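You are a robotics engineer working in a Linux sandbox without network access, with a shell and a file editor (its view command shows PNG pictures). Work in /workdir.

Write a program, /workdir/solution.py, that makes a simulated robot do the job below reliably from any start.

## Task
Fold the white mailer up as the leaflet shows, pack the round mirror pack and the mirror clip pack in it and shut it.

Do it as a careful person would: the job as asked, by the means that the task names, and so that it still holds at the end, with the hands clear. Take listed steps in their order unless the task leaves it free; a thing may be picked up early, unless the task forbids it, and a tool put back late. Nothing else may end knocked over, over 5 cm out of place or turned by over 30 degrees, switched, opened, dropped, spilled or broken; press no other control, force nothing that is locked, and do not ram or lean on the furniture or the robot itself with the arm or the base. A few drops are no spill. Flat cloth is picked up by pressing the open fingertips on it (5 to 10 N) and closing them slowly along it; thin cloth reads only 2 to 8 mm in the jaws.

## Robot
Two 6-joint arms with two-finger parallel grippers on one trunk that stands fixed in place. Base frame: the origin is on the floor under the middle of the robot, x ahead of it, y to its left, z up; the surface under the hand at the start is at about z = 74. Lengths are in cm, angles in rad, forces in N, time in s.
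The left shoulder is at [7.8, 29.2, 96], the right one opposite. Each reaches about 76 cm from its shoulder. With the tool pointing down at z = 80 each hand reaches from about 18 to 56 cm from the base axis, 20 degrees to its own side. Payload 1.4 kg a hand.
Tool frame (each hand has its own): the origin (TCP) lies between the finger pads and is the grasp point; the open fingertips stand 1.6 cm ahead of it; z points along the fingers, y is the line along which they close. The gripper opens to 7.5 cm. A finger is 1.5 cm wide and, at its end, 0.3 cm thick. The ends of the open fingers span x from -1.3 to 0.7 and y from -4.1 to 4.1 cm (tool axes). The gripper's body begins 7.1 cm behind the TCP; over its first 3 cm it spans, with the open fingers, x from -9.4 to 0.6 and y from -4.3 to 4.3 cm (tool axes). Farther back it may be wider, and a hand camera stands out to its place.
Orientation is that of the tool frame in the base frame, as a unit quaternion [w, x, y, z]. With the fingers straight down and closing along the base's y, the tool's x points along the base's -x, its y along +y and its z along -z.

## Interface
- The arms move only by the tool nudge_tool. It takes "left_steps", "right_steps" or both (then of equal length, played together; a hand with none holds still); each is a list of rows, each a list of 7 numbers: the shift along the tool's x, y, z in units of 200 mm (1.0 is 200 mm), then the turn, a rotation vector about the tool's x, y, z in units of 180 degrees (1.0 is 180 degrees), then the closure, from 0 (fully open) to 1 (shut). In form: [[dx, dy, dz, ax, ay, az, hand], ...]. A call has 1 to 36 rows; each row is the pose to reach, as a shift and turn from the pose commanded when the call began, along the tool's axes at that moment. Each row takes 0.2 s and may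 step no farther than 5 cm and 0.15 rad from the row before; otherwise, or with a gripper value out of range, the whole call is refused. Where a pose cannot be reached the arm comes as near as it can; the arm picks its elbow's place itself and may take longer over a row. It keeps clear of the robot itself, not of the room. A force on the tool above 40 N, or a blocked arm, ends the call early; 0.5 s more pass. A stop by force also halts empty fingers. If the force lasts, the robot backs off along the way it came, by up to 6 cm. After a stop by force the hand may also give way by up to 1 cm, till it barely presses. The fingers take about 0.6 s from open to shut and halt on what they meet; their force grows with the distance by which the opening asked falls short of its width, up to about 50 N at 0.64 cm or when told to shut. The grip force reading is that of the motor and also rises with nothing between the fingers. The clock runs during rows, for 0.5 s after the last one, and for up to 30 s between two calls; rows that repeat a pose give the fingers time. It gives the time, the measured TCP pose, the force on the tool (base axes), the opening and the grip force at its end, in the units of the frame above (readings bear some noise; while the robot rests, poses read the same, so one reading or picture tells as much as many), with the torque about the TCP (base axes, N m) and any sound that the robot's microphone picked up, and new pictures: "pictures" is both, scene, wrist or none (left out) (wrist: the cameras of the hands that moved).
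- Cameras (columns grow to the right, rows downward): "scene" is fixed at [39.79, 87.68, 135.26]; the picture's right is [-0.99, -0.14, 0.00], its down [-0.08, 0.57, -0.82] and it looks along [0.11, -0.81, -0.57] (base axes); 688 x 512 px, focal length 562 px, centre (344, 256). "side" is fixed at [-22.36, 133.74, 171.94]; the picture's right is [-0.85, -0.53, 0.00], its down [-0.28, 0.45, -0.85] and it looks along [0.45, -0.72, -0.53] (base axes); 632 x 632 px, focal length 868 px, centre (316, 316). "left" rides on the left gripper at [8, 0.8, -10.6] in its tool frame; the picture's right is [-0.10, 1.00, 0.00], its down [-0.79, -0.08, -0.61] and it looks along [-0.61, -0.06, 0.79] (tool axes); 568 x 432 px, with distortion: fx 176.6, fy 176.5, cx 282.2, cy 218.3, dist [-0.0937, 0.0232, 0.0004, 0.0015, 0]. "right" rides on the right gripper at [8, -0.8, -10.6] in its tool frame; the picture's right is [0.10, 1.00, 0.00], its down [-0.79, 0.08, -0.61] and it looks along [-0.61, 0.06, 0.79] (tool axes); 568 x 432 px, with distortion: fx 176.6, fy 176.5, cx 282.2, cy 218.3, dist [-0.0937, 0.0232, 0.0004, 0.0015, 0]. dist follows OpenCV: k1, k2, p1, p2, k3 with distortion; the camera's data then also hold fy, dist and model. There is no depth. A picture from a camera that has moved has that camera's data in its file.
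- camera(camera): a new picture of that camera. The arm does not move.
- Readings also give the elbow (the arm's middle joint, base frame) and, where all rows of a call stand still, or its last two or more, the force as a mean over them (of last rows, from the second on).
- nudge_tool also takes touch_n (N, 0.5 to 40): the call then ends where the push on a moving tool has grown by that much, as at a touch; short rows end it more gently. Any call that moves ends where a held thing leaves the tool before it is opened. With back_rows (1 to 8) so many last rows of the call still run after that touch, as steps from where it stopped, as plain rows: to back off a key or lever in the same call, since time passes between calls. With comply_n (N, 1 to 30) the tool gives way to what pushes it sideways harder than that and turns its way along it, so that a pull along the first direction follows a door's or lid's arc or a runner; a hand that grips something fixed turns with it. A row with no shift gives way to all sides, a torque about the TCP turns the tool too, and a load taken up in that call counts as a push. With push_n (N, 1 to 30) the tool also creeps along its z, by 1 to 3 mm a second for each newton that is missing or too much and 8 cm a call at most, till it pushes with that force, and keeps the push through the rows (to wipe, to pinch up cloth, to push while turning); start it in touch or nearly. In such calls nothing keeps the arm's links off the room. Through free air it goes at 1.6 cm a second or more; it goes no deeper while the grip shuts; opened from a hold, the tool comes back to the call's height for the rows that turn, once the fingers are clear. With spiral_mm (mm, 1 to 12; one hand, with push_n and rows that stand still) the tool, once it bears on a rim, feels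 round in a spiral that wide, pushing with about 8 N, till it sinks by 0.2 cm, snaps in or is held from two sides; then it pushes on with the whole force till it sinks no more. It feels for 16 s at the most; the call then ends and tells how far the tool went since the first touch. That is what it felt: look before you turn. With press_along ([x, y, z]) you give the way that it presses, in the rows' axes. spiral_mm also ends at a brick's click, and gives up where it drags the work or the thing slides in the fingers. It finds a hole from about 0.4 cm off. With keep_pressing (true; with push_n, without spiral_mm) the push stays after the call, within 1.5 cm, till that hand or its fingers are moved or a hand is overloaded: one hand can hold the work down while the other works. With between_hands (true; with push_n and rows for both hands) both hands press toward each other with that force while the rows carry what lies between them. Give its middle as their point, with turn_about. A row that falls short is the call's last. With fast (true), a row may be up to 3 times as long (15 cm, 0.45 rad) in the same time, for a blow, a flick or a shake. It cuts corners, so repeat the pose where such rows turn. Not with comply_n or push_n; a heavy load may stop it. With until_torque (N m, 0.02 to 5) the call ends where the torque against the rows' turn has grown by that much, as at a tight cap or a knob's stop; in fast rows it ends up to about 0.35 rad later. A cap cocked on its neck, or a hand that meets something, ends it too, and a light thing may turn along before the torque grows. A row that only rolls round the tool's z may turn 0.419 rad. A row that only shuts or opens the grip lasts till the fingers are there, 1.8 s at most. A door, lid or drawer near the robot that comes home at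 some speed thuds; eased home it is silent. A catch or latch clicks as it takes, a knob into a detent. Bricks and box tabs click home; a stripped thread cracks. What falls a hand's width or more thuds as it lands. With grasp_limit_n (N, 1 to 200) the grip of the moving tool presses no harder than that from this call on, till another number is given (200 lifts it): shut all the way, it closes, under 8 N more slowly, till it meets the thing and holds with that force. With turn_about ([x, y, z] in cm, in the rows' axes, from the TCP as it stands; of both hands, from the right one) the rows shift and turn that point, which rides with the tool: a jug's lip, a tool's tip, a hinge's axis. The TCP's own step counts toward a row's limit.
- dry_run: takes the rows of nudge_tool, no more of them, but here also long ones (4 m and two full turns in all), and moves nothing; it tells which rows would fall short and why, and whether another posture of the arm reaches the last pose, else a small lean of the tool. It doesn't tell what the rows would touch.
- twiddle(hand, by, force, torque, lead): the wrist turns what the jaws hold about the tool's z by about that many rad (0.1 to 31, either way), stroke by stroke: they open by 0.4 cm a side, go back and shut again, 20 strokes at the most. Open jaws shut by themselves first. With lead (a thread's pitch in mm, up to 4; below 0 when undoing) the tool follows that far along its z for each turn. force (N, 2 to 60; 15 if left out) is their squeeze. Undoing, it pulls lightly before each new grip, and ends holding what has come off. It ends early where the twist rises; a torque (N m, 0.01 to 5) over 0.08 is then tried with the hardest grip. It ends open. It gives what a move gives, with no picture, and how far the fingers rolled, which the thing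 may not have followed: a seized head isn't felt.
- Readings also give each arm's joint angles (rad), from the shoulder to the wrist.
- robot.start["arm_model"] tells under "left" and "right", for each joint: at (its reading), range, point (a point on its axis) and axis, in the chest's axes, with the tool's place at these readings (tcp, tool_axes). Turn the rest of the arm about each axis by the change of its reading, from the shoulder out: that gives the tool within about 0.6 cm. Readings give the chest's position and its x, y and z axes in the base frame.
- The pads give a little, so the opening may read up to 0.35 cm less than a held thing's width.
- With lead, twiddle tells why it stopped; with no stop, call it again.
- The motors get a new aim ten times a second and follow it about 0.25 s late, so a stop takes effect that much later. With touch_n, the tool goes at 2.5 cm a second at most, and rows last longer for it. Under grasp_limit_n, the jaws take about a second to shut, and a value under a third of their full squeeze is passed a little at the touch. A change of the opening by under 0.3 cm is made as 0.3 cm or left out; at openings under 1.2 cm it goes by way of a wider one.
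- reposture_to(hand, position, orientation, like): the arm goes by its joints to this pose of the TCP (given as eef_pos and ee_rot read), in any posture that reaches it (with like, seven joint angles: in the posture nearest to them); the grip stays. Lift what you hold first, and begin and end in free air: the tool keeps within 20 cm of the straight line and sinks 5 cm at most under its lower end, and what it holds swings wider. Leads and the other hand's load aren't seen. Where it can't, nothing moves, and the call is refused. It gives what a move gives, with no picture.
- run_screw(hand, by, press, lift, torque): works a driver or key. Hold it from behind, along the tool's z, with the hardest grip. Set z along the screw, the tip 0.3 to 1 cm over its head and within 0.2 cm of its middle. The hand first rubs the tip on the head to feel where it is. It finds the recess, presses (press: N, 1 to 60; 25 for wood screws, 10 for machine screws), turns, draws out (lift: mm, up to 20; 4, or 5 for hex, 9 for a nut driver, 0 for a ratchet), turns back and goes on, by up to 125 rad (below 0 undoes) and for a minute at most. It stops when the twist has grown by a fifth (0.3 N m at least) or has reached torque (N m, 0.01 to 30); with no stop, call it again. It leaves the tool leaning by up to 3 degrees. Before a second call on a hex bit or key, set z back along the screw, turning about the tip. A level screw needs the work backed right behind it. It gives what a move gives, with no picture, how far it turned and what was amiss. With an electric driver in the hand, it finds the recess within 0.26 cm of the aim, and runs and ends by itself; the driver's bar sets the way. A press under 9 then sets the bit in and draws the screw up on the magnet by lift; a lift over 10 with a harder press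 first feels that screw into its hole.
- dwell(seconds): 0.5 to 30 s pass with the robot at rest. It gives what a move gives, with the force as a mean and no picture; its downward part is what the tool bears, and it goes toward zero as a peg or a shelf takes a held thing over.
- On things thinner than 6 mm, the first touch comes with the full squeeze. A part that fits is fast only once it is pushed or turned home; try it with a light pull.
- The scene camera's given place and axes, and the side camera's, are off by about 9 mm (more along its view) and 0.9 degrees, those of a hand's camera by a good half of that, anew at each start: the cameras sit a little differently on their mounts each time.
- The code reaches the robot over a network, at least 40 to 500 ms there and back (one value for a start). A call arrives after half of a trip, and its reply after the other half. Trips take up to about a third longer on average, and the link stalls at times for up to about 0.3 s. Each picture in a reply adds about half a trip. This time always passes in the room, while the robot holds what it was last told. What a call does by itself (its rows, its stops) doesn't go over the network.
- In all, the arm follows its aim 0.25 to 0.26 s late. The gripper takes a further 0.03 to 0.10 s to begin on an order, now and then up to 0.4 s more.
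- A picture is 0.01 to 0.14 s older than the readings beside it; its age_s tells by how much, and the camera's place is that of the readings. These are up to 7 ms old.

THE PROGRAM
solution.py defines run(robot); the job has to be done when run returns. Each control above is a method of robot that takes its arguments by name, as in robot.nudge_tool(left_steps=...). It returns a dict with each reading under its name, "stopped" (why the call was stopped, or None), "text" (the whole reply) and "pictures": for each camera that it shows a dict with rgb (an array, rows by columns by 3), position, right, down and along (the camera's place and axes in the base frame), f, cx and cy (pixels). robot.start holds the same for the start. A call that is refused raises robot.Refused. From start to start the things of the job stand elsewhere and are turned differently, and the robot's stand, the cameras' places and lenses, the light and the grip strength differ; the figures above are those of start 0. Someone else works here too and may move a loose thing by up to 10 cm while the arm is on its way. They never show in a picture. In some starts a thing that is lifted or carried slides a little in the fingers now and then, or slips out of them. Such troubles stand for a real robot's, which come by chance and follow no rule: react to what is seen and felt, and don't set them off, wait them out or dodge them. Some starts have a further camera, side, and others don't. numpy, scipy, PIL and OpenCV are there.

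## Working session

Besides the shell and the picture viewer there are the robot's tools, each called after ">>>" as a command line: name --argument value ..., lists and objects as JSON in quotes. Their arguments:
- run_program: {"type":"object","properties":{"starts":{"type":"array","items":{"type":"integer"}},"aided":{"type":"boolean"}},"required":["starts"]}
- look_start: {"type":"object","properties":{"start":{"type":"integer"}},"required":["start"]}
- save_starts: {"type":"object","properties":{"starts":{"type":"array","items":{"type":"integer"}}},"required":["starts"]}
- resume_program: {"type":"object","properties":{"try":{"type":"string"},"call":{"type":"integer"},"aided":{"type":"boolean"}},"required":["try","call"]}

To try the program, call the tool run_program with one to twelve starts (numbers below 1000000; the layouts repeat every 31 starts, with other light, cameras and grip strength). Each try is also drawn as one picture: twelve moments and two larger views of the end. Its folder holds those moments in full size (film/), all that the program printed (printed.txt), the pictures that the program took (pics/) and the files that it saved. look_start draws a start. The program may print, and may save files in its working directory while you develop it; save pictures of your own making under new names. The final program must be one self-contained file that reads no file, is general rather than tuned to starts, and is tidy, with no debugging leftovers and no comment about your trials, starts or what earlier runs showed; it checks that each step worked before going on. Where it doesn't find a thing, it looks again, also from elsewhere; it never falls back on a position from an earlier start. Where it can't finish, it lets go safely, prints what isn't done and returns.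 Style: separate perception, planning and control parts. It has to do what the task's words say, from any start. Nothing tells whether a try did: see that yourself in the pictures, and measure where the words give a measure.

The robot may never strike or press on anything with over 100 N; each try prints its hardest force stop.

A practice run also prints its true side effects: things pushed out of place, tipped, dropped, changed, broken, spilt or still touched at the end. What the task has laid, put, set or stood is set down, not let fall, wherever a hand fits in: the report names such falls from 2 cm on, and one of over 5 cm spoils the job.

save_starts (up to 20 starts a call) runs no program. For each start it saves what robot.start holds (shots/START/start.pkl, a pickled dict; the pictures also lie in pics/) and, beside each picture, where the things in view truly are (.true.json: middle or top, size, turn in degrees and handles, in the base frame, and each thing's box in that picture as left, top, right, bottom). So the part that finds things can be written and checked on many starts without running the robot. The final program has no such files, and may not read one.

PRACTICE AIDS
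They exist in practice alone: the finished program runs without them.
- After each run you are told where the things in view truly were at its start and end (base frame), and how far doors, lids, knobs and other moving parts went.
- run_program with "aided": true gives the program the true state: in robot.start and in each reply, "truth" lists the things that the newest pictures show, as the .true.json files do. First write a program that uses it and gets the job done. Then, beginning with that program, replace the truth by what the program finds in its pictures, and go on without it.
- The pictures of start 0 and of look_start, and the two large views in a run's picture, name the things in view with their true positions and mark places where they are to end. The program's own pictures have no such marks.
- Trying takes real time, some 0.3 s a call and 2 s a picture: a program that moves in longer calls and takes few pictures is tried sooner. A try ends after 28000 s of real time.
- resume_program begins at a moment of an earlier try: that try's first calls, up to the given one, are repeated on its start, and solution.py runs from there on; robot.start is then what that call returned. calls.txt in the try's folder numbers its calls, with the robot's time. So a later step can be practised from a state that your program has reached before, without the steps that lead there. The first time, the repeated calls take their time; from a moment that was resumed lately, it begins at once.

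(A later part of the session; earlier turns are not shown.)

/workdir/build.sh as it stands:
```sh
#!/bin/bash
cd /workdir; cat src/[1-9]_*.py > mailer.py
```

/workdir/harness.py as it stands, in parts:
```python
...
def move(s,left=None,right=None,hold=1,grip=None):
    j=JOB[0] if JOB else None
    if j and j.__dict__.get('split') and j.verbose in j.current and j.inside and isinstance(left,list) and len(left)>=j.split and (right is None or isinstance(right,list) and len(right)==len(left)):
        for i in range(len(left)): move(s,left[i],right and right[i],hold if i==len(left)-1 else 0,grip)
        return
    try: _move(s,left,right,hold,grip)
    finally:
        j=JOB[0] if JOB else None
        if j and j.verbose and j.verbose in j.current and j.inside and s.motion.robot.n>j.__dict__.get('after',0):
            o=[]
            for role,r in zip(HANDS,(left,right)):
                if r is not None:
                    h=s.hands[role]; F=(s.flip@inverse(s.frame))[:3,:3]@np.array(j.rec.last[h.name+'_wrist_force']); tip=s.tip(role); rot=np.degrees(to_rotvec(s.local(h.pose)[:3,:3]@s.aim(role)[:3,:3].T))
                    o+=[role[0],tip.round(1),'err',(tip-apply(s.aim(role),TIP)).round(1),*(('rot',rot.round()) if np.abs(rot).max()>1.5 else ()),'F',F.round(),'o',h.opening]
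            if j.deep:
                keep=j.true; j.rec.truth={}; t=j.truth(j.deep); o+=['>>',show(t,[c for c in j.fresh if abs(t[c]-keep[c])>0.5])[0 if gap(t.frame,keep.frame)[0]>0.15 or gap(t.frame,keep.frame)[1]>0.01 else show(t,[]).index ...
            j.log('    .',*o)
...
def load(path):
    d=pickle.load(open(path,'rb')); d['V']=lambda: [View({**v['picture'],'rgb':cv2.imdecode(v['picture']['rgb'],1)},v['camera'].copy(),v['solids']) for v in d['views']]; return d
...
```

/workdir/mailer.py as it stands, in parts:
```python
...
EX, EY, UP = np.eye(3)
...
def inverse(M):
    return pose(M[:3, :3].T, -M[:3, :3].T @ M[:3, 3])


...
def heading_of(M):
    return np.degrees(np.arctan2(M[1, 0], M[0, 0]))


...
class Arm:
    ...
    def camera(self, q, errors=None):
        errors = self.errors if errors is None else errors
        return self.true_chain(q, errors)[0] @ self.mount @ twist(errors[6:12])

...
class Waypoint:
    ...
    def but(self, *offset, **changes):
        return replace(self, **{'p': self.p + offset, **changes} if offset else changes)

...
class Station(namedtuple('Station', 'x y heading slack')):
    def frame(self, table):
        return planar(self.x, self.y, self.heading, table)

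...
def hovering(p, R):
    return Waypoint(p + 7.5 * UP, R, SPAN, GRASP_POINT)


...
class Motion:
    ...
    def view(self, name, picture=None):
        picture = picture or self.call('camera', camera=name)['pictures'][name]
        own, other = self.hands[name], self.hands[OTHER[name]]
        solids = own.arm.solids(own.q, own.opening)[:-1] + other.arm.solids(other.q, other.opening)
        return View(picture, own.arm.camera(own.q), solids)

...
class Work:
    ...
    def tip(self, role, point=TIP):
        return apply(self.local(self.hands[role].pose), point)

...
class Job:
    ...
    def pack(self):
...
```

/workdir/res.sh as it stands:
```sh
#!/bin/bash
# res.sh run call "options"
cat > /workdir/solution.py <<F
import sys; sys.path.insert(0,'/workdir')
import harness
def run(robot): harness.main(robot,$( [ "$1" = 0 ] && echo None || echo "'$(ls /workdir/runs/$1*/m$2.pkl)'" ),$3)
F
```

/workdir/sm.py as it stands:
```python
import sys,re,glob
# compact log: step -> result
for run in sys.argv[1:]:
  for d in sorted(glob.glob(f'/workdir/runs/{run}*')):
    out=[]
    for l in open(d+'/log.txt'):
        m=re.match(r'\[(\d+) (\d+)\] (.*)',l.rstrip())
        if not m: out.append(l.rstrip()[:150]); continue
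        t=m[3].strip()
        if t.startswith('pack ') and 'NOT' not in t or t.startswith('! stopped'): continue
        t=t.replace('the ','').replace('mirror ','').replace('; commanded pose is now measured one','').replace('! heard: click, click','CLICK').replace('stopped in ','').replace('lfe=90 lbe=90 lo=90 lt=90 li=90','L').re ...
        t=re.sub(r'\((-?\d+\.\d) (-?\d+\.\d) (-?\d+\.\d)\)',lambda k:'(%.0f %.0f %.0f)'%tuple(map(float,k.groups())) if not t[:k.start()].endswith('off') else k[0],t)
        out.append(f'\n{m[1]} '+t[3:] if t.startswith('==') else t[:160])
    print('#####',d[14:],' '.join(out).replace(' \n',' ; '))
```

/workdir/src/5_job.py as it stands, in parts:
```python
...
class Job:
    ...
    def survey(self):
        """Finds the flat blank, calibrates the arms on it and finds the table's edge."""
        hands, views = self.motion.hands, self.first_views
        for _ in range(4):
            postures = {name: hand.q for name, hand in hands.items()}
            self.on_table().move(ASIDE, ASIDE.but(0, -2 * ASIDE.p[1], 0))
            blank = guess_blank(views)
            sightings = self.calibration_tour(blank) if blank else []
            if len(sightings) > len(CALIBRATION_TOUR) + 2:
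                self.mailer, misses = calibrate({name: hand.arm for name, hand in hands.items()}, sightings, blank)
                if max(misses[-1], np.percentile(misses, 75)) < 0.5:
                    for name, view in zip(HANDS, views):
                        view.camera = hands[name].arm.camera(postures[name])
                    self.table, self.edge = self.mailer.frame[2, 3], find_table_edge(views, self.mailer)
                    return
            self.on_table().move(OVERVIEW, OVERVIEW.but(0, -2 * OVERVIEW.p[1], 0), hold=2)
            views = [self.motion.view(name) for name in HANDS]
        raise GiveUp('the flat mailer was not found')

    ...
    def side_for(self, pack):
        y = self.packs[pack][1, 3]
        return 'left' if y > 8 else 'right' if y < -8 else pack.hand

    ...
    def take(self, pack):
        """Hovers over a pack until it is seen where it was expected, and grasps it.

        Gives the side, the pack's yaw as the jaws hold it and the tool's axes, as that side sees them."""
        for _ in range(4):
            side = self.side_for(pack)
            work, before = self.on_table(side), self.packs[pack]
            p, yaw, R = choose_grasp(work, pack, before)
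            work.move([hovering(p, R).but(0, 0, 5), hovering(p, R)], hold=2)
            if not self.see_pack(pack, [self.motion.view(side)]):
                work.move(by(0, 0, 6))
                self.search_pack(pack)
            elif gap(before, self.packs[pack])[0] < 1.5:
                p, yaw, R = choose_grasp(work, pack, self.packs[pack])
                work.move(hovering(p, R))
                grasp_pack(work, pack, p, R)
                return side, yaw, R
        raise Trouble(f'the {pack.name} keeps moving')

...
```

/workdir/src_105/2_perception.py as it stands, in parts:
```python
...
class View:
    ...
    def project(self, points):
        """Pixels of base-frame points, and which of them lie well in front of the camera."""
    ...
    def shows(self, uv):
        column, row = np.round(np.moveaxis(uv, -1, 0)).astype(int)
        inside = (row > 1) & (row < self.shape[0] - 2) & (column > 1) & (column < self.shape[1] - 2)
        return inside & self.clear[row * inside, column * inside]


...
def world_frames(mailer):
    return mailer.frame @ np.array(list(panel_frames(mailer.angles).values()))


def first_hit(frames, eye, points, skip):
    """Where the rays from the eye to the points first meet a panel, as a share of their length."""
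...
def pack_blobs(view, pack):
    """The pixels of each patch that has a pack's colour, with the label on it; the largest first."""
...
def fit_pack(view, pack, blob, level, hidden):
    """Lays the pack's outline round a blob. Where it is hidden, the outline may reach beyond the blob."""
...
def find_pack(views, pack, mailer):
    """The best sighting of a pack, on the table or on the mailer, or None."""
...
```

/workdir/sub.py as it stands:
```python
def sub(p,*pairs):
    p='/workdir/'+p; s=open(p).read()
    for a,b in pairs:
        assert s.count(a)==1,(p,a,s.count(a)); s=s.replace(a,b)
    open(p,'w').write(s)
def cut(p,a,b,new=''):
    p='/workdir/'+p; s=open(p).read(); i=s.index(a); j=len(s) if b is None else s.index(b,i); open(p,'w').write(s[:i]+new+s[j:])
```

```bash
cd /workdir; python sm.py 111
```

```text
##### 111_start11 calibration 17 median 0.14 p75 0.26 max 0.43 last 0.14 SURVEY (38 14 -22)  z 74.00 edge 16.0 true (39 14 -22)  46s ; 43 moving round pack aside pack round  NOT SEEN true [38.52 42.55 75.  ] 66.0 0 pack round  NOT SEEN true [38.52 42.55 75.  ] 66.0 0 pack round  NOT SEEN true [38.52 42.55 75.  ] 66.0 0 pack round  NOT SEEN true [38.52 42.55 75.  ] 66.0 0 PRINT Trouble with moving round pack aside: round pack keeps moving ; 73 moving round pack aside 1 pack round  NOT SEEN true [38.52 42.55 75.  ] 66.0 0 pack round  NOT SEEN true [38.52 42.55 75.  ] 66.0 0 pack round  NOT SEEN true [38.52 42.55 75.  ] 66.0 0 pack round  NOT SEEN true [38.52 42.55 75.  ] 66.0 0 PRINT Trouble with moving round pack aside: round pack keeps moving ; 103 moving round pack aside 2 pack round  NOT SEEN true [38.52 42.55 75.  ] 66.0 0 pack round  NOT SEEN true [38.52 42.55 75.  ] 66.0 0 pack round  NOT SEEN true [38.52 42.55 75.  ] 66.0 0 pack round  NOT SEEN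 true [38.52 42.55 75.  ] 66.0 0 PRINT Trouble with moving round pack aside: round pack keeps moving ; 133 moving round pack aside 3 pack round  NOT SEEN true [38.52 42.55 75.  ] 66.0 0 pack round  NOT SEEN true [38.52 42.55 75.  ] 66.0 0 pack round  NOT SEEN true [38.52 42.55 75.  ] 66.0 0 pack round  NOT SEEN true [38.52 42.55 75.  ] 66.0 0 PRINT Trouble with moving round pack aside: round pack keeps moving ; 163 moving round pack aside 4 pack round  NOT SEEN true [38.52 42.55 75.  ] 66.0 0 pack round  NOT SEEN true [38.52 42.55 75.  ] 66.0 0 pack round  NOT SEEN true [38.52 42.55 75.  ] 66.0 0 pack round  NOT SEEN true [38.52 42.55 75.  ] 66.0 0 PRINT Trouble with moving round pack aside: round pack keeps moving ; 193 moving round pack aside 5 pack round  NOT SEEN true [38.52 42.55 75.  ] 66.0 0 pack round  NOT SEEN true [38.52 42.55 75.  ] 66.0 0 pack round  NOT SEEN true [38.52 42.55 75.  ] 66.0 0 pack round  NOT SEEN true [38.52 42.55 75.  ] 66.0 0 PRINT Trouble with moving round pack aside: round pack keeps moving ; 223 moving round pack aside 6 PRINT Gave up (moving round pack aside failed 6 times). Not done: making room, folding tray, packing, shutting lid. END
##### 111_start12 calibration 17 median 0.15 p75 0.21 max 0.52 last 0.17 SURVEY (42 10 -28)  z 74.00 edge 20.5 true (44 10 -27)  46s ; 43 moving round pack aside ; 60 moving clip pack aside (42 10 -28) ; 79 mv back (37 8 -12) ; 93 mv back 1 (35 7 -6) ; 104 mv back 2 (34 7 -4) ; 113 lifting a wing (34 7 -4) lw=19 ; 127 raising back wall ! left hand out of reach, approached as far as arm can: row 1 (row 1: arm can't take that pose from this posture; short by 0.0 cm and 0.07 rad) PRINT Trouble with raising back wall: left hand out of reach, approached as far as arm can: row 1 (row 1: arm can't take that pose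 from this posture (31 5 -2) b=85 l=-30 lbe=-38 lw=14 rbe=-38 ; 148 mv front (38 2 0) ; 160 mv front 1 (40 1 0) ; 168 lifting front wall (40 1 0) f=9 ; 184 raising front wall (40 1 -1) f=96 lfe=-40 rfe=-41 ; 196 easing front wall (40 1 -1) f=85 ; 204 folding left front ear (40 1 -1) lfe=85 ; 214 folding left back ear (40 1 -1) lbe=87 ; 225 folding right front ear (40 1 -1) rfe=83 ; 235 folding right back ear (40 1 -1) b=76 rbe=81 ; 246 lifting left wall (40 1 -1) li=10 ; 258 raising left wall (40 1 -1) lo=51 lt=3 li=15 ; 269 righting back wall (40 1 -1) b=91 lo=40 ; 279 righting front wall (40 1 -0) f=92 ; 289 closing left wall STOP row 8 (left hand): held thing left tool CLICK STOP row 2 (right hand): force on tool passed its limit at 40 N  PRINT Trouble with closing left wall: row 2 (right hand): force on tool passed its limit at 40 N  (40 1 -1) lbe=92 lo=90 lt=90 li=90 ; 313 closing left wall 1 (40 1 -1) lfe=83 lbe=83 ; 333 closing left wall 2 (40 2 -1) ; 353 closing left wall 3 (40 2 -2) ; 373 closing left wall 4 (40 2 -2) ; 393 closing left wall 5 (40 2 -3) lbe=83 ; 413 closing left wall 6 PRINT Gave up (closing left wall failed 6 times). Not done: folding tray, packing, shutting lid. END
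##### 111_start14 calibration 17 median 0.10 p75 0.17 max 0.26 last 0.08 SURVEY (41 4 40)  z 74.00 edge 15.0 true (41 3 38)  49s ; 43 moving round pack aside ; 60 moving clip pack aside (41 4 40) ; 79 mv back (36 6 14) ; 94 mv back 1 (35 6 6) ; 104 mv back 2 (35 6 4) ; 112 lifting a wing (35 6 4) lw=19 ; 124 raising back wall (34 6 6) b=88 l=-30 lbe=-40 lw=12 rbe=-37 ; 139 mv front (40 2 2) ; 152 lifting front wall (40 2 2) f=9 ; 166 raising front wall (40 2 0) f=95 lfe=-40 rfe=-40 ; 178 easing front wall (40 2 0) f=86 ; 186 folding left front ear (40 2 0) f=83 lfe=84 ; 196 folding left back ear (40 2 0) lbe=87 ; 207 folding right front ear (40 2 0) rfe=85 ; 217 folding right back ear (40 2 0) b=79 rbe=83 ; 228 lifting left wall (40 2 0) li=13 ; 240 raising left wall (40 2 0) lo=50 lt=3 li=18 ; 251 righting back wall (40 2 1) b=91 lo=43 ; 261 righting front wall (40 2 0) f=90 lo=37 | TRUE rfe=84 ; 271 closing left wall STOP row 9 (left hand): held thing left tool CLICK (40 2 -0) L ; 295 lifting right wall (41 2 0) ri=9 | TRUE rw=-10 ; 309 raising right wall (41 3 0) ro=50 ri=18 | TRUE rw=-10 ; 321 mv tray (40 0 1)  | TRUE rw=-10 ; 331 closing right wall STOP row 5 (right hand): held thing left tool CLICK (40 0 1) rbe=90 ro=90 rt=90 ri=90 | TRUE rw=-10 ; 355 pressing side walls home (40 0 0)  | TRUE rw=-10 ; 367 packing round pack (40 0 1)  | TRUE rw=-10 ; 388 packing clip pack (40 -0 1)  | TRUE rw=-10 (40 -0 0)  | TRUE rw=-10 ; 410 creasing left wing (41 -0 -0) l=-22 lw=59 | TRUE rw=-10 ; 425 folding left wing (41 -1 -5) lw=85 | TRUE rw=-10 ; 435 folding left wing 1 (42 -1 -10) lw=107 | TRUE rw=-10 ; 446 mv lid flaps (41 -0 -1)  | TRUE rw=-10 ; 456 creasing right wing (41 -0 -1) rw=57 ; 471 folding right wing (42 1 5) rw=84 ; 482 folding right wing 1 (43 1 10) rw=102 ; 493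 mv tuck (42 -2 20) ; 503 creasing tuck flap (42 -2 20) tk=57 ; 520 mv shut (38 -2 90) ; 530 lowering lid (38 -3 89) l=20 tk=53 | TRUE rw=101 ; 542 shutting lid (39 -4 89) l=92 tk=85 | TRUE rw=101 PRINT The mailer is folded, packed and shut. END
##### 111_start15 calibration 17 median 0.12 p75 0.16 max 0.33 last 0.10 SURVEY (37 7 11)  z 74.02 edge 16.5 true (38 7 11)  47s ; 43 moving round pack aside ; 60 moving clip pack aside (37 7 11) ; 79 mv back (36 7 7) ; 89 mv back 1 (36 7 5) ; 99 mv back 2 (35 7 4) ; 107 mv back 3 (35 7 3) ; 115 lifting a wing (35 7 3) lw=20 ; 127 raising back wall (34 7 6) b=89 l=-31 lbe=-41 lw=12 rbe=-37 | TRUE l=-26 ; 142 mv front (39 2 2) b=86 lbe=-38 ; 155 lifting front wall (40 3 2) lbe=-41 ; 169 lifting front wall 1 (39 3 2) f=16 | TRUE l=-27 ; 183 raising front wall (40 3 1) f=95 lfe=-40 rfe=-41 ; 196 mv tray (40 0 0) f=89 ; 206 easing front wall (40 0 0) f=85 ; 214 folding left front ear (40 0 -0) lfe=85 rfe=-39 ; 224 folding left back ear (40 0 -0) lbe=88 ; 235 folding right front ear (40 0 0) rfe=82 ; 245 folding right back ear (40 0 0) b=78 rbe=82 ; 256 lifting left wall (40 1 0) li=13 ; 268 raising left wall (40 0 -0) lo=48 lt=3 li=23 | TRUE lbend=19 ; 279 righting back wall (40 0 1) b=92 lo=38 li=18 ; 289 righting front wall (40 -0 2) f=89 ; 299 closing left wall STOP row 9 (right hand): force on tool passed its limit at 40 N  PRINT Trouble with closing left wall: row 9 (right hand): force on tool passed its limit at 40 N  (40 -0 1) lfe=88 lo=51 lt=44 li=43 ; 316 closing left wall 1 STOP row 31 (left hand): held thing left tool CLICK (40 -0 1) lbe=90 lo=90 lt=90 li=90 ; 339 lifting right wall (40 -0 2) ri=8 ; 351 raising right wall (40 -0 2) rfe=85 ro=50 ri=19 ; 362 closing right wall STOP row 4 (right hand): held thing left tool CLICK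 (41 -0 2) R ; 386 pressing side walls home (41 -0 2) ; 398 packing round pack (40 -0 1) ; 419 packing clip pack (40 -0 2) (41 -0 2) ; 441 creasing left wing (41 -0 1) l=-22 lw=59 ; 456 folding left wing (42 -1 -5) lw=82 ; 466 folding left wing 1 (42 -2 -10) l=-20 lw=105 ; 477 mv lid flaps (41 0 -1) ; 487 creasing right wing (41 -0 -1) rw=58 | TRUE off(0.4 0.1 -0.3) ; 502 folding right wing (42 1 4) rw=102 ; 513 mv tuck (42 -2 19) ; 523 creasing tuck flap (42 -2 19) l=-19 tk=59 ; 539 mv shut (38 -2 90) rw=106 | TRUE rw=101 ; 549 lowering lid (38 -3 90) l=13 | TRUE rw=101 ; 561 shutting lid (38 -3 90) l=87 tk=89 | TRUE rw=101 PRINT The mailer is folded, packed and shut. END
##### 111_start16 calibration 17 median 0.13 p75 0.21 max 0.25 last 0.13 SURVEY (41 3 37)  z 74.02 edge 16.5 true (42 4 38)  53s ; 43 moving round pack aside ; 60 moving clip pack aside (41 3 37) ; 79 mv back (36 5 14) ; 93 mv back 1 (34 6 8) ; 103 mv back 2 (34 6 4) ; 112 lifting a wing (34 6 4) lw=19 ; 124 raising back wall (34 6 6) b=88 l=-31 lbe=-41 lw=13 rbe=-38 | TRUE l=-26 ; 139 mv front (39 2 2) ; 151 lifting front wall (39 2 2) f=16 ; 163 raising front wall (39 2 1) f=95 lfe=-41 rfe=-41 ; 175 easing front wall (39 2 1) f=86 ; 183 folding left front ear (39 2 1) f=83 lfe=84 ; 193 folding left back ear (39 2 1) lbe=87 ; 204 folding right front ear (39 2 1) rfe=83 ; 214 folding right back ear (39 2 1) b=75 rbe=83 ; 225 lifting left wall (39 2 1) li=15 ; 237 raising left wall (39 2 1) lo=51 li=20 ; 248 righting back wall (39 2 2) b=92 lo=39 ; 258 righting front wall (40 2 2) f=89 lo=31 ; 268 closing left wall CLICK (40 2 2) l=-35 L ; 289 lifting right wall (40 2 2) ri=10 ; 303 raising right wall (40 2 2) rfe=85 ro=50 rt=3 ri=15 ; 314 closing right wall CLICK (40 2 2) R ; 335 pressing side walls home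 (40 2 2) ; 347 packing round pack (40 2 2) ; 368 packing clip pack (40 2 2) (40 2 2) ; 390 creasing left wing (40 2 1) l=-22 lw=60 ; 405 folding left wing (41 1 -4) lw=82 ; 416 folding left wing 1 (41 1 -8) lw=105 ; 427 mv lid flaps (41 0 -0) ; 437 creasing right wing (41 0 -1) rw=58 ; 452 folding right wing (41 0 4) rw=102 ; 463 mv tuck (42 -2 19) ; 473 creasing tuck flap (42 -2 19) l=-20 tk=58 ; 489 mv shut (38 -3 90) tk=61 ; 499 lowering lid (38 -3 88) l=20 tk=53 | TRUE l=15 rw=101 ; 511 shutting lid (39 -4 87) l=88 tk=88 | TRUE rw=101 PRINT The mailer is folded, packed and shut. END
##### 111_start17 calibration 17 median 0.10 p75 0.19 max 0.40 last 0.06 SURVEY (42 14 29)  z 74.01 edge 13.0 true (43 15 31)  47s ; 43 moving round pack aside ; 60 moving clip pack aside (42 14 29) ; 79 mv back (36 7 8) ; 93 mv back 1 (35 7 4) ; 102 lifting a wing (35 6 3) lw=19 ; 114 raising back wall (34 7 7) b=87 l=-30 lbe=-40 lw=11 rbe=-37 ; 129 mv front (40 2 1) rbe=-39 ; 148 lifting front wall STOP row 2 (left hand): force on tool passed its limit at 40 N  PRINT Trouble with lifting front wall: row 2 (left hand): force on tool passed its limit at 40 N  (40 3 1) ; 163 lifting front wall 1 STOP row 4 (left hand): force on tool passed its limit at 40 N  PRINT Trouble with lifting front wall: row 4 (left hand): force on tool passed its limit at 40 N  (40 3 2)  | TRUE l=-28 ; 178 lifting front wall 2 STOP row 3 (left hand): force on tool passed its limit at 40 N  PRINT Trouble with lifting front wall: row 3 (left hand): force on tool passed its limit at 40 N  (40 2 2)  | TRUE l=-28 ; 193 lifting front wall 3 (40 2 2) f=15 ; 207 raising front wall (40 2 2) f=94 lfe=-40 rfe=-41 ; 219 easing front wall (40 2 2) f=85 ; 227 folding left front ear (40 2 2) f=82 lfe=86 ; 237 folding left back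 ear (40 2 1) lbe=86 ; 248 folding right front ear (40 3 2) rfe=83 ; 259 mv tray (40 0 0) f=89 ; 269 folding right back ear (40 0 0) b=77 rbe=82 ; 280 lifting left wall (40 0 -0) li=10 ; 292 raising left wall (40 0 -0) lo=51 lt=3 li=16 ; 303 righting back wall (40 -0 0) b=91 lo=39 ; 313 closing left wall STOP row 8 (left hand): held thing left tool CLICK (40 -0 0) lfe=90 lbe=90 lw=15 lo=90 lt=90 li=90 ; 337 lifting right wall (40 -0 0) l=-35 ri=10 ; 349 raising right wall (40 -0 0) rfe=88 rbe=84 ro=51 rt=3 ri=15 ; 360 closing right wall CLICK (40 -0 0) rbe=90 ro=90 rt=90 ri=90 ; 381 pressing side walls home (40 -0 0) ; 393 packing round pack (40 -1 0) ; 414 packing clip pack PRINT Trouble with packing clip pack: clip pack is not in jaws, which are 0.0 cm apart (40 -1 0) ; 433 packing clip pack 1 pack NOT SEEN true [ 33.5  -49.26  75.01] 20.0 0 (40 -1 -0) (40 -1 0) ; 461 creasing left wing (40 -1 -1) l=-20 lw=73 | TRUE lw=57 ; 476 folding left wing (41 -2 -6) lw=84 ; 487 mv lid flaps (40 -0 -2) ; 497 folding left wing 1 (41 -1 -6) l=-19 lw=105 ; 507 creasing right wing (41 -1 -6) rw=57 ; 522 folding right wing (42 -0 -1) rw=102 ; 533 mv tuck (42 -2 19) ; 543 creasing tuck flap (42 -2 19) l=-19 tk=58 ; 559 mv shut (38 -3 89) tk=61 rw=105 | TRUE tk=56 rw=100 ; 569 lowering lid (38 -3 88) l=19 tk=55 | TRUE rw=100 ; 581 shutting lid (38 -4 88) l=87 tk=88 | TRUE rw=100 PRINT The mailer is folded, packed and shut. END
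```

```bash
cd /workdir; cat src/2_perception.py | sed -n 300,460p
```

```text
    def misfit(x):
        errors, frame = split(x * spread)
        off = [inverse(arms[hand].camera(q, errors[hand])) @ frame @ camera for hand, q, camera in sightings]
        return np.r_[np.ravel([np.r_[E[:3, 3] / 0.08, cv2.Rodrigues(E[:3, :3])[0][:, 0] / 0.005] for E in off]), x]

    fit = least_squares(misfit, np.zeros(len(spread)), loss='soft_l1', max_nfev=40)
    errors, frame = split(fit.x * spread)
    for hand in HANDS:
        arms[hand].errors = errors[hand]
    return Mailer(frame), [gap(frame, arms[hand].camera(q) @ inverse(camera))[0] for hand, q, camera in sightings]


# ---- Following the mailer while it is folded -----------------------------------------------

CREASE_RANGES = {'front': (0, 100), 'back': (0, 92), 'lid': (-40, 92), 'tuck': (0, 96), 'ear': (-48, 92),
                 'wing': (0, 112), 'outer': (0, 92), 'inner': (0, 160)}


def evidence(views, mailer):
    """How well the views bear the mailer out; an outline before the table counts most."""
    kinds, found = edges_found(views, mailer, tolerance=2.5)
    return np.where(kinds == SKYLINE, np.where(found, 1, -1), np.where(found, 0.8, -0.4)).sum()


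def scan_crease(views, mailer, crease):
    """The mailer with the angle at a crease that the views bear out best; in doubt it stays."""
    def guess(angle):
        if crease.endswith('inner'):    # the narrow wall top shares the inner wall's bend
            return mailer.folded({crease: angle / 2, PANELS[crease].parent: angle / 2})
        return mailer.folded({crease: angle, **({'lid': mailer['lid'] + mailer['back'] - angle} if crease == 'back' else {})})

    low, high = CREASE_RANGES[crease.split()[-1]]
    other = max(map(guess, range(low, high + 1, 4)), key=lambda m: evidence(views, m))
    return other if evidence(views, other) > evidence(views, mailer) + 8 else mailer


def best_fit(views, guesses, slack, reaches=(12, 8, 5, 3, 3), **slacks):
    """The guess that fits the views best once refined, together with the views as corrected for it."""
    trials = [[copy(view) for view in views] for _ in guesses]
    return max(((own, refine(own, guess, slack, reaches, **slacks)) for own, guess in zip(trials, guesses)),
               key=lambda fit: evidence(*fit))


def track(views, mailer, outcome, fixed=()):
    """The mailer as the views show it, or None. The creases in `outcome` may have gone to the angles given there."""
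    slack = {crease: 9 if crease in outcome else 4 for crease in CREASES
             if crease not in fixed and not crease.endswith('top')}
    bent = [crease for crease, angle in outcome.items() if abs(angle - mailer[crease]) > 15]
    guesses = [mailer.folded(outcome), mailer][:1 + bool(outcome)]
    fit = best_fit(views, guesses, slack)
    for radius in (3, 6, 9, 12):
        if not is_seen(*fit, 0.65):
            around = [guess.shifted(radius * np.cos(a), radius * np.sin(a), heading) for guess in guesses
                      for a in np.arange(0, 2 * np.pi, 3 / radius) for heading in (-12, 0, 12)]
            fit = best_fit(views, [fit[1], best_fit(views, around, slack, (20, 12, 6))[1]], slack)
    own, mailer = fit
    for crease in slack:
        found = edges_found(own, mailer, [crease])[1]
        rolled_down = crease.endswith('inner') and mailer[crease.replace('inner', 'outer')] > 78
        if (crease in bent or found.sum() < 0.3 * len(found) - 3) and not rolled_down:
            mailer = scan_crease(own, mailer, crease)
    own, mailer = best_fit(views, [mailer], slack)
    plausible = {crease: np.clip(mailer[crease], *CREASE_RANGES[crease.split()[-1]]) for crease in slack}
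    return mailer.folded(plausible) if is_seen(own, mailer, 0.6) else None


# ---- The table's edge, free places and the packs -------------------------------------------

def find_table_edge(views, blank):
    """The x of the table's near edge: the last line before the blank on which the views show a step."""
    table, steps = blank.frame[2, 3], [[] for _ in GRID_X]
    bare = ~footprint(blank.frame, GRID, 1.5)
    for view in views:
        uv, ahead = view.project(np.dstack([GRID, np.full(GRID_X.shape, table)]))
        seen = ahead & view.shows(uv) & bare & (np.abs(GRID_Y - view.camera[1, 3]) < 40)
        looks = np.stack([view.sample(image, uv) for image in (view.shade, view.warmth, view.redness)], -1)
        for i in range(1, len(GRID_X) - 1):
            steps[i].append(np.abs(looks[i + 1] - looks[i - 1]).sum(-1)[seen[i + 1] & seen[i - 1]])
    steps = [np.concatenate(row or [[]]) for row in steps]
    strength = np.array([np.percentile(row, 30) if len(row) > 40 else 0 for row in steps])
    lines = (strength > 0.15) & (strength >= np.roll(strength, -1)) & (GRID_X[:, 0] < blank.frame[0, 3] - WALL)
    return GRID_X[lines, 0].max(initial=0)


def free_ground(views, table, edge):
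    """Map over GRID of the bare table top."""
    seen, _, wood = np.sum([from_above(view, table) for view in views], axis=0)
    return (wood > 0.4 * seen) & (GRID_X > edge)


BEARINGS = np.array([(np.cos(a), np.sin(a)) for a in np.radians(np.arange(0, 360, 15))])
Sighting = namedtuple('Sighting', 'frame misfit share')


def pack_corners(pack):
    return block(*((-pack.size[0] / 2, pack.size[0] / 2, -pack.size[1] / 2, pack.size[1] / 2, z)
                   for z in (0, pack.size[2])), (2, 2, 2))


def pack_blobs(view, pack):
    """The pixels of each patch that has a pack's colour, with the label on it; the largest first."""
    redder = view.redness - view.wood_redness
    depth = -0.13 - redder if pack.colour == 'teal' else 1.3 * np.minimum(redder, (view.warmth - view.wood_warmth) / 2)
    depth = depth * view.clear * (view.shade > view.wood_shade - 2.2)
    count, patches = cv2.connectedComponents(cv2.dilate((depth > 0.09).astype(np.uint8), np.ones((3, 3), np.uint8)))
    whites = cv2.connectedComponents((view.whiteness > -0.5).astype(np.uint8) * view.clear * (depth < 0.09))[1]
    sizes, blobs = np.bincount(whites.ravel()), []
    for k in np.flatnonzero(np.bincount(patches[depth > 0.28], minlength=count) > 12):
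        patch = (patches == k) & (depth > 0.09)
        beside = np.unique(whites[cv2.dilate(patch.astype(np.uint8), np.ones((7, 7), np.uint8)) > 0])
        label = np.isin(whites, beside[sizes[beside] < 2.5 * patch.sum()])
        blobs.append(np.argwhere(patch | cv2.dilate(label.astype(np.uint8), np.ones((2, 2), np.uint8)))[:, ::-1])
    return sorted(blobs, key=len, reverse=True)[:4]


def fit_pack(view, pack, blob, level, hidden):
    """Lays the pack's outline round a blob. Where it is hidden, the outline may reach beyond the blob."""
    corners, extent = pack_corners(pack), (blob @ BEARINGS.T).max(0) + 0.2
    middle = view.onto_plane(blob.mean(0), level + pack.size[2] / 2)
    scale = np.linalg.norm(middle - view.camera[:3, 3]) / view.focal[0]

    def outline(x):
        points = apply(planar(*x, level), corners)
        reach = view.project(points)[0] @ BEARINGS.T
        return (reach.max(0) - extent) * scale, points[reach.argmax(0)]

    def misfit(x):
        excess, points = outline(x)
        return excess * np.where((excess > 0) & hidden(points), 0.05, 1)

    starts = sorted((vec(*middle[:2], a) for a in range(0, 180, 15)), key=lambda x: np.abs(misfit(x)).sum())
    fit = min((least_squares(misfit, x, loss='soft_l1', f_scale=0.15, x_scale=(1, 1, 15), max_nfev=20)
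               for x in starts[:4]), key=lambda fit: fit.cost)
    return Sighting(planar(*fit.x, level), np.abs(fit.fun).mean(), 1 - hidden(outline(fit.x)[1]).mean())


def find_pack(views, pack, mailer):
    """The best sighting of a pack, on the table or on the mailer, or None."""
    frames, best = world_frames(mailer), (np.inf, None)
    for view in views:
        eye = view.camera[:3, 3]

        def hidden(points):
            return ~view.shows(view.project(points)[0]) | (first_hit(frames, eye, points + 0.4 * UP, 0) < 0.99)

        for blob in pack_blobs(view, pack):
            spot = view.onto_plane(blob.mean(0), mailer.frame[2, 3] + 1)
            in_tray = within('floor', apply(inverse(mailer.frame), spot))
            sighting = fit_pack(view, pack, blob, mailer.frame[2, 3] + CARD * in_tray, hidden)
            distance = np.linalg.norm(spot - eye)
            doubt = sighting.misfit + distance / 100 + 1.5 * (1 - sighting.share)
            if sighting.misfit < 0.1 + distance / 150 and sighting.share > 0.3 and distance < 75 and doubt < best[0]:
                best = (doubt, sighting)
    return best[1]
```

```bash
cd /workdir; ls runs/111_start11 | head -20; ls runs/111_start11/pics | sed -n 20,34p; sed -n 290,312p runs/111_start12/calls.txt | cut -c1-220
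```

```text
calls.txt
film
film.png
log.txt
m40.pkl
pack0042.pkl
pack0047.pkl
pack0050.pkl
pack0053.pkl
pack0056.pkl
pack0059.pkl
pack0062.pkl
pack0065.pkl
pack0068.pkl
pack0077.pkl
pack0080.pkl
pack0083.pkl
pack0086.pkl
pack0089.pkl
pack0092.pkl
017_left.png
019_left.json
019_left.png
022_left.json
022_left.png
026_right.json
026_right.png
028_right.json
028_right.png
031_right.json
031_right.png
033_right.json
033_right.png
036_right.json
036_right.png
290 751.4 s nudge_tool
291 755.2 s nudge_tool
292 763.0 s nudge_tool
293 765.4 s nudge_tool
294 766.6 s nudge_tool
295 775.1 s dwell
296 777.6 s nudge_tool
297 786.7 s nudge_tool
298 788.3 s dwell
299 790.2 s nudge_tool
300 791.1 s nudge_tool
301 792.7 s nudge_tool
302 794.5 s nudge_tool
303 795.9 s nudge_tool
304 796.7 s reposture_to
305 798.3 s nudge_tool
306 800.1 s nudge_tool
307 801.5 s nudge_tool
308 802.2 s reposture_to
309 806.5 s nudge_tool
310 806.6 s camera
311 806.7 s camera
312 806.8 s camera
```

```bash
cd /workdir; cat > t22.py <<'E'
import harness,sys
from harness import *
np.set_printoptions(precision=2,suppress=True)
ims=[]
for f in sys.argv[1:]:
    d=load(f); v=d['V']()[0]; pack=d['pack']; mailer=d['mailer']
    blobs=pack_blobs(v,pack); im=v.picture['rgb'].copy(); im2=im.copy()
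    print(f,'wood redness %.2f shade %.2f'%(v.wood_redness,v.wood_shade),[len(b) for b in blobs])
    frames=world_frames(mailer); eye=v.camera[:3,3]
    hidden=lambda points: ~v.shows(v.project(points)[0]) | (first_hit(frames, eye, points + 0.4 * UP, 0) < 0.99)
    for b in blobs:
        s=fit_pack(v,pack,b,74,hidden); print(s.frame[:3,3],s.misfit,s.share); im2[b[:,1],b[:,0]]=(255,0,255)
    ims.append(np.hstack([im,im2]))
cv2.imwrite('v/m.png',np.vstack(ims)[...,::-1])
E
python t22.py runs/111_start11/pack0042.pkl runs/111_start11/pack0047.pkl; sed -n 1,110p src/2_perception.py
```

```text
runs/111_start11/pack0042.pkl wood redness 0.17 shade 4.95 [1698]
[38.16 42.71 74.  ] 0.07063384512422662 1.0
runs/111_start11/pack0047.pkl wood redness 0.17 shade 4.89 [4869]
[38.6  42.53 74.  ] 2.126571854941295 1.0


# ======================================================================================
# Perception
# ======================================================================================

def camera_pose(picture):
    axes = np.array([picture['right'], picture['down'], picture['along']]).T
    return pose(Rotation.from_matrix(axes).as_matrix(), picture['position'])


class View:
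    """A hand camera's picture, where it was taken from, and which pixels the robot hides."""

    def __init__(self, picture, camera, solids):
        self.camera = camera
        self.table_edge = -np.inf       # outlines before the ground nearer than this x are not relied on
        self.focal, self.centre = vec(picture['f'], picture['fy']), vec(picture['cx'], picture['cy'])
        self.distortion = picture['dist']
        red, green, blue = np.log(cv2.GaussianBlur(picture['rgb'].astype(np.float32), (0, 0), 0.7) + 3).transpose(2, 0, 1)
        self.warmth, self.redness, self.shade = red - blue, red - green, (red + green + blue) / 3
        self.shape = self.shade.shape
        hidden = np.zeros(self.shape, np.uint8)
        for solid in solids:
            uv, ahead = self.project(solid)
            if ahead.sum() > 2:
                cv2.fillConvexPoly(hidden, cv2.convexHull(uv[ahead].astype(np.int32)), 1)
        self.clear = cv2.dilate(hidden, np.ones((9, 9), np.uint8)) == 0
        # Wood is much warmer in colour than white card, in light and in shadow alike.
        lit = self.clear & (self.shade > np.percentile(self.shade[self.clear], 60) - 0.4)
        self.wood_warmth = np.median(self.warmth[lit & (self.warmth > np.percentile(self.warmth[lit], 92) - 0.22)])
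        wood = lit & (np.abs(self.warmth - self.wood_warmth) < 0.08)
        self.wood_redness, self.wood_shade = np.median(self.redness[wood]), np.median(self.shade[wood])
        self.whiteness = np.clip((self.wood_warmth - 0.25 - self.warmth) / 0.12, -1, 1) * self.clear

    def project(self, points):
        """Pixels of base-frame points, and which of them lie well in front of the camera."""
        local = (points - self.camera[:3, 3]) @ self.camera[:3, :3]
        depth = np.maximum(local[..., 2], 0.25 * np.linalg.norm(local[..., :2], axis=-1) + 1e-6)
        x, y = local[..., 0] / depth, local[..., 1] / depth
        k1, k2, p1, p2, k3 = self.distortion
        r = x * x + y * y
        radial = 1 + k1 * r + k2 * r * r + k3 * r ** 3
        bent = np.stack([x * radial + 2 * p1 * x * y + p2 * (r + 2 * x * x),
                         y * radial + p1 * (r + 2 * y * y) + 2 * p2 * x * y], -1)
        return bent * self.focal + self.centre, local[..., 2] >= depth

    def onto_plane(self, uv, z):
        """The point at height z that a pixel shows."""
        matrix = np.array([[self.focal[0], 0, self.centre[0]], [0, self.focal[1], self.centre[1]], [0, 0, 1]])
        x, y = cv2.undistortPoints(np.array([[uv]], float), matrix, np.array(self.distortion))[0, 0]
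        ray = self.camera[:3, :3] @ vec(x, y, 1)
        return self.camera[:3, 3] + ray * (z - self.camera[2, 3]) / min(ray[2], -1e-3)

    @staticmethod
    def sample(image, uv):
        return map_coordinates(image, [uv[..., 1], uv[..., 0]], order=1, mode='nearest')

    def shows(self, uv):
        column, row = np.round(np.moveaxis(uv, -1, 0)).astype(int)
        inside = (row > 1) & (row < self.shape[0] - 2) & (column > 1) & (column < self.shape[1] - 2)
        return inside & self.clear[row * inside, column * inside]


# ---- The table seen from above -------------------------------------------------------

CELL = 0.5
GRID_X, GRID_Y = np.meshgrid(np.arange(0, 100, CELL), np.arange(-75, 75, CELL), indexing='ij')
GRID = np.stack([GRID_X, GRID_Y], -1)


def from_above(view, table):
    """Maps over GRID: seen at all, whiteness, and bare wood."""
    uv, ahead = view.project(np.dstack([GRID, np.full(GRID_X.shape, table)]))
    seen = ahead & view.shows(uv) & (np.linalg.norm(GRID - view.camera[:2, 3], axis=-1) < 65)
    wood = ((np.abs(view.sample(view.warmth, uv) - view.wood_warmth) < 0.22)
            & (np.abs(view.sample(view.redness, uv) - view.wood_redness) < 0.1)
            & (view.sample(view.shade, uv) > view.wood_shade - 0.75))
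    return seen, view.sample(view.whiteness, uv) * seen, wood & seen


def footprint(frame, points, margin=0.0):
    """Which table points (x, y) the flat blank covers."""
    local = (points - frame[:2, 3]) @ frame[:2, :2]
    return np.any([within(name, local, margin) for name in PANELS], axis=0)


def find_blank(view, table):
    """The flat blank's frame, by matching its shape to the white parts of the table."""
    whiteness = from_above(view, table)[1][::2, ::2].astype(np.float32)
    reach = 38
    whiteness = cv2.copyMakeBorder(whiteness, *[reach] * 4, cv2.BORDER_CONSTANT, value=0)
    points = np.stack(np.meshgrid(*[np.arange(-reach, reach + 1.0)] * 2, indexing='ij'), -1)
    best = (-np.inf, None)
    for heading in range(-180, 180, 4):
        inside = footprint(planar(0, 0, heading), points, 0.2).astype(np.uint8)
        template = 2.0 * inside - cv2.dilate(inside, np.ones((9, 9), np.uint8))
        scores = cv2.matchTemplate(whiteness, template.astype(np.float32), cv2.TM_CCORR)
        i, j = np.unravel_index(scores.argmax(), scores.shape)
        if scores[i, j] > best[0]:
            best = (scores[i, j], planar(*GRID[2 * i, 2 * j], heading, table))
    return Mailer(best[1])


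# ---- The mailer's edges in a picture ---------------------------------------------------

def sample_outlines():
    """Points along all outlines: panel index, place, outward normal, and whether it is a cut."""
    rows = []
    for index, (name, panel) in enumerate(PANELS.items()):
```

View /workdir/v/m.png

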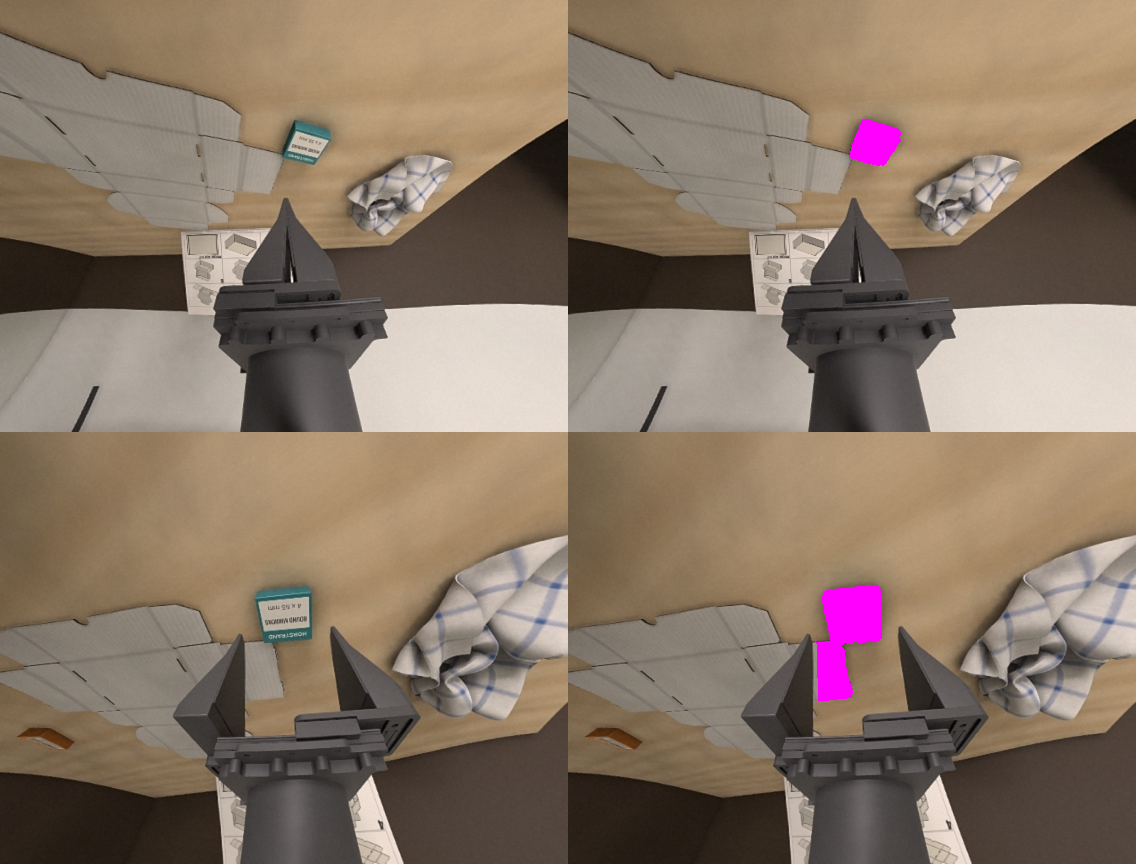

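```bash
cd /workdir; cat > t23.py <<'E'
import harness,sys,glob
from harness import *
from multiprocessing import Pool
np.set_printoptions(precision=2,suppress=True)
def one(f):
    d=load(f); t=d['truth']
    if not t or d['mailer'] is None: return None
    s=find_pack(d['V'](),d['pack'],d['mailer'])
    return f,(None if s is None else (*s.frame[:2,3],heading_of(s.frame))),(*t['centre'][:2],t['yaw']),d['pack'].name
fs=sorted(f for r in sys.argv[2:] for f in glob.glob(f'runs/{r}*/pack*.pkl'))
with Pool(2) as p: R=[r for r in p.map(one,fs) if r]
pickle.dump(R,open(sys.argv[1],'wb')); print(len(R),'unseen',sum(r[1] is None for r in R))
E
export OMP_NUM_THREADS=1; ls -d runs/*/ | wc -l; ls runs/*/pack*.pkl | wc -l; time python t23.py /tmp/a.pkl 0 1
python - <<'E'
from sub import *
cut('src/2_perception.py','def pack_blobs','def fit_pack','''def pack_blobs(view, pack):
    """The pixels of the largest patches in a pack's colour: with the white beside them, which may be a label, and alone."""
    redder = view.redness - view.wood_redness
    depth = -0.13 - redder if pack.colour == 'teal' else 1.3 * np.minimum(redder, (view.warmth - view.wood_warmth) / 2)
    depth = depth * view.clear * (view.shade > view.wood_shade - 2.2)
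    count, regions = cv2.connectedComponents(cv2.dilate((depth > 0.09).astype(np.uint8), np.ones((3, 3), np.uint8)))
    patches = [(regions == k) & (depth > 0.09) for k in np.flatnonzero(np.bincount(regions[depth > 0.28], minlength=count) > 12)]
    whites = cv2.connectedComponents((view.whiteness > -0.5).astype(np.uint8) * view.clear * (depth < 0.09))[1]
    sizes, blobs = np.bincount(whites.ravel()), []
    for patch in sorted(patches, key=np.sum, reverse=True)[:4]:
        beside = np.unique(whites[cv2.dilate(patch.astype(np.uint8), np.ones((7, 7), np.uint8)) > 0])
        label = np.isin(whites, beside[sizes[beside] < 2.5 * patch.sum()])
        blobs += [patch | cv2.dilate(label.astype(np.uint8), np.ones((2, 2), np.uint8)), patch]
    return [np.argwhere(blob)[:, ::-1] for blob in blobs]


''')
E
./build.sh; time python t23.py /tmp/b.pkl 0 1
python - <<'E'
import pickle,numpy as np
A,B=(pickle.load(open(f'/tmp/{x}.pkl','rb')) for x in 'ab')
for a,b in zip(A,B):
    if (a[1] is None)!=(b[1] is None) or a[1] and np.hypot(a[1][0]-b[1][0],a[1][1]-b[1][1])>0.25:
        if 'start11' in a[0] and a[0][-8:]>'0060': continue
        print(a[0],a[3][:6],*(x and np.round(x,1) for x in (a[1],b[1],a[2])))
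E
```

```text
130
306
306 unseen 27
306 unseen 2
runs/111_start11/pack0047.pkl round  None [38.5 42.5 65.4] [  39.7   42.5 -114. ]
runs/111_start11/pack0053.pkl round  None [ 38.5  42.6 155.4] [  39.7   42.5 -114. ]
runs/111_start11/pack0059.pkl round  None [ 38.5  42.6 155.5] [  39.7   42.5 -114. ]
runs/111_start17/pack0435.pkl mirror None [  33.1  -50.  -158.2] [  36.4  -48.4 -160. ]
real	0m42.580s
user	1m18.405s
sys	0m0.803s

real	1m26.213s
user	2m33.110s
sys	0m0.725s
```

```bash
cd /workdir; python - <<'E'
from sub import *
sub('harness.py',("            if j.deep:\n","""                elif np.abs(s.hands[role].target.wrench).max()>3: o+=['('+role[0],s.tip(role).round(1),((s.flip@inverse(s.frame))[:3,:3]@np.array(j.rec.last[s.hands[role].name+'_wrist_force'])).round(),')']
            if j.deep:
"""))
sub('src/5_job.py',("""        for _ in range(4):
            side = self.side_for(pack)""","""        for higher in (0, 0, 3, 6):
            side = self.side_for(pack)"""),("work.move([hovering(p, R).but(0, 0, 5), hovering(p, R)], hold=2)","work.move([hovering(p, R).but(0, 0, 5), hovering(p, R).but(0, 0, higher)], hold=2)"))
E
./build.sh; ./res.sh 111_start15 299 "steps=1,verbose='closing',deep=('side','scene'),split=4,no_look=True,skip=True"
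```

```text
(no output)
```

>>> resume_program --try "111_start15" --call 299 --aided true

```text
start 15: the program ran to its end; ended at 857 s after 63 calls; force stops 0; side effects: none; picture: runs/112_start15/film.png
truly, at the start (base frame, cm): white mailer middle [38.0, 7.3, 74.1], turned -79.0 degrees; round mirror pack middle [40.7, 36.6, 75.0], turned 49.0 degrees; white mailer inside top [38.4, 7.4, 74.3], turned -79.0 degrees; mirror clip pack middle [38.1, -23.8, 75.0], turned 177.0 degrees; white mailer left outer wall middle [35.3, 21.2, 74.1], turned to 0.0 degrees (shut 90.0, open 0.0); white mailer left wall top middle [34.6, 24.8, 74.1], turned to 0.0 degrees (shut 90.0, open 0.0); white mailer left inner wall middle [33.8, 28.4, 74.1], turned to 0.0 degrees (shut 90.0, open 0.0); white mailer left front ear middle [25.7, 18.6, 74.1], turned to -0.0 degrees (shut 90.0, open 0.0); white mailer right front ear middle [31.0, -7.9, 74.1], turned to -0.0 degrees (shut 90.0, open 0.0); white mailer left back ear middle [45.1, 22.4, 74.1], turned to 0.0 degrees (shut 90.0, open 0.0); white mailer front wall middle [28.2, 5.3, 74.1], turned to 0.0 degrees (shut 90.0, open 0.0); white mailer right outer wall middle [40.8, -6.6, 74.1], turned to 0.0 degrees (shut 90.0, open 0.0); white mailer right wall top middle [41.5, -10.3, 74.1], turned to 0.0 degrees (shut 90.0, open 0.0); white mailer back wall middle [47.9, 9.2, 74.1], turned to -0.0 degrees (shut 90.0, open 0.0); white mailer right inner wall middle [42.2, -13.8, 74.1], turned to 0.0 degrees (shut 90.0, open 0.0); white mailer left lid wing middle [55.2, 23.2, 74.1], turned to 0.0 degrees (shut 90.0, open 0.0)
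truly, at the end (base frame, cm): white mailer middle [41.2, 0.3, 74.1], turned -88.0 degrees; round mirror pack middle [36.9, 44.1, 75.0], turned 71.0 degrees; white mailer inside top [41.6, 0.3, 74.3], turned -88.0 degrees; mirror clip pack middle [30.1, -32.6, 75.0], turned -159.0 degrees; white mailer left wall top middle [40.9, 10.8, 80.8], turned to 91.3 degrees (shut 90.0, open 0.0); white mailer left inner wall middle [40.9, 10.4, 77.5], turned to 88.1 degrees (shut 90.0, open 0.0); white mailer left outer wall middle [40.8, 11.1, 77.5], turned to 89.6 degrees (shut 90.0, open 0.0); white mailer left front ear middle [37.1, 10.6, 77.5], turned to 89.6 degrees (shut 90.0, open 0.0); white mailer right front ear middle [37.8, -10.8, 77.5], turned to 80.7 degrees (shut 90.0, open 0.0); white mailer right back ear middle [45.4, -10.6, 77.5], turned to 81.4 degrees (shut 90.0, open 0.0); white mailer left back ear middle [44.6, 10.9, 77.5], turned to 89.6 degrees (shut 90.0, open 0.0); white mailer left lid wing middle [50.7, 12.7, 86.8], turned to 16.4 degrees (shut 90.0, open 0.0); white mailer front wall middle [34.4, 0.0, 77.5], turned to 88.2 degrees (shut 90.0, open 0.0); white mailer back wall middle [48.0, 0.5, 77.5], turned to 87.9 degrees (shut 90.0, open 0.0); white mailer lid middle [51.6, 0.6, 86.3], turned to -30.8 degrees (shut 90.0, open 0.0); white mailer right lid wing middle [52.1, -11.6, 86.4], turned to -0.0 degrees (shut 90.0, open 0.0)
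truly, parts that move: white mailer left outer wall turns from 90 (shut) to 0 (open) degrees: 0 at the start, -0.1 to 90.7 on the way, 89.6 at the end; white mailer left wall top turns from 90 (shut) to 0 (open) degrees: 0 at the start, -0.8 to 99.1 on the way, 91.3 at the end; white mailer left inner wall turns from 90 (shut) to 0 (open) degrees: 0 at the start, -0.1 to 109.7 on the way, 88.1 at the end; white mailer left front ear turns from 90 (shut) to 0 (open) degrees: -0 at the start, -71 to 140.9 on the way, 89.6 at the end; white mailer right front ear turns from 90 (shut) to 0 (open) degrees: -0 at the start, -71 to 136.7 on the way, 80.7 at the end; white mailer left back ear turns from 90 (shut) to 0 (open) degrees: 0 at the start, -72.4 to 143.9 on the way, 89.6 at the end; white mailer front wall turns from 90 (shut) to 0 (open) degrees: 0 at the start, 0 to 158.9 on the way, 88.2 at the end; white mailer right outer wall turns from 90 (shut) to 0 (open) degrees: 0 at the start, 0 to 0.4 on the way, 0 at the end
```

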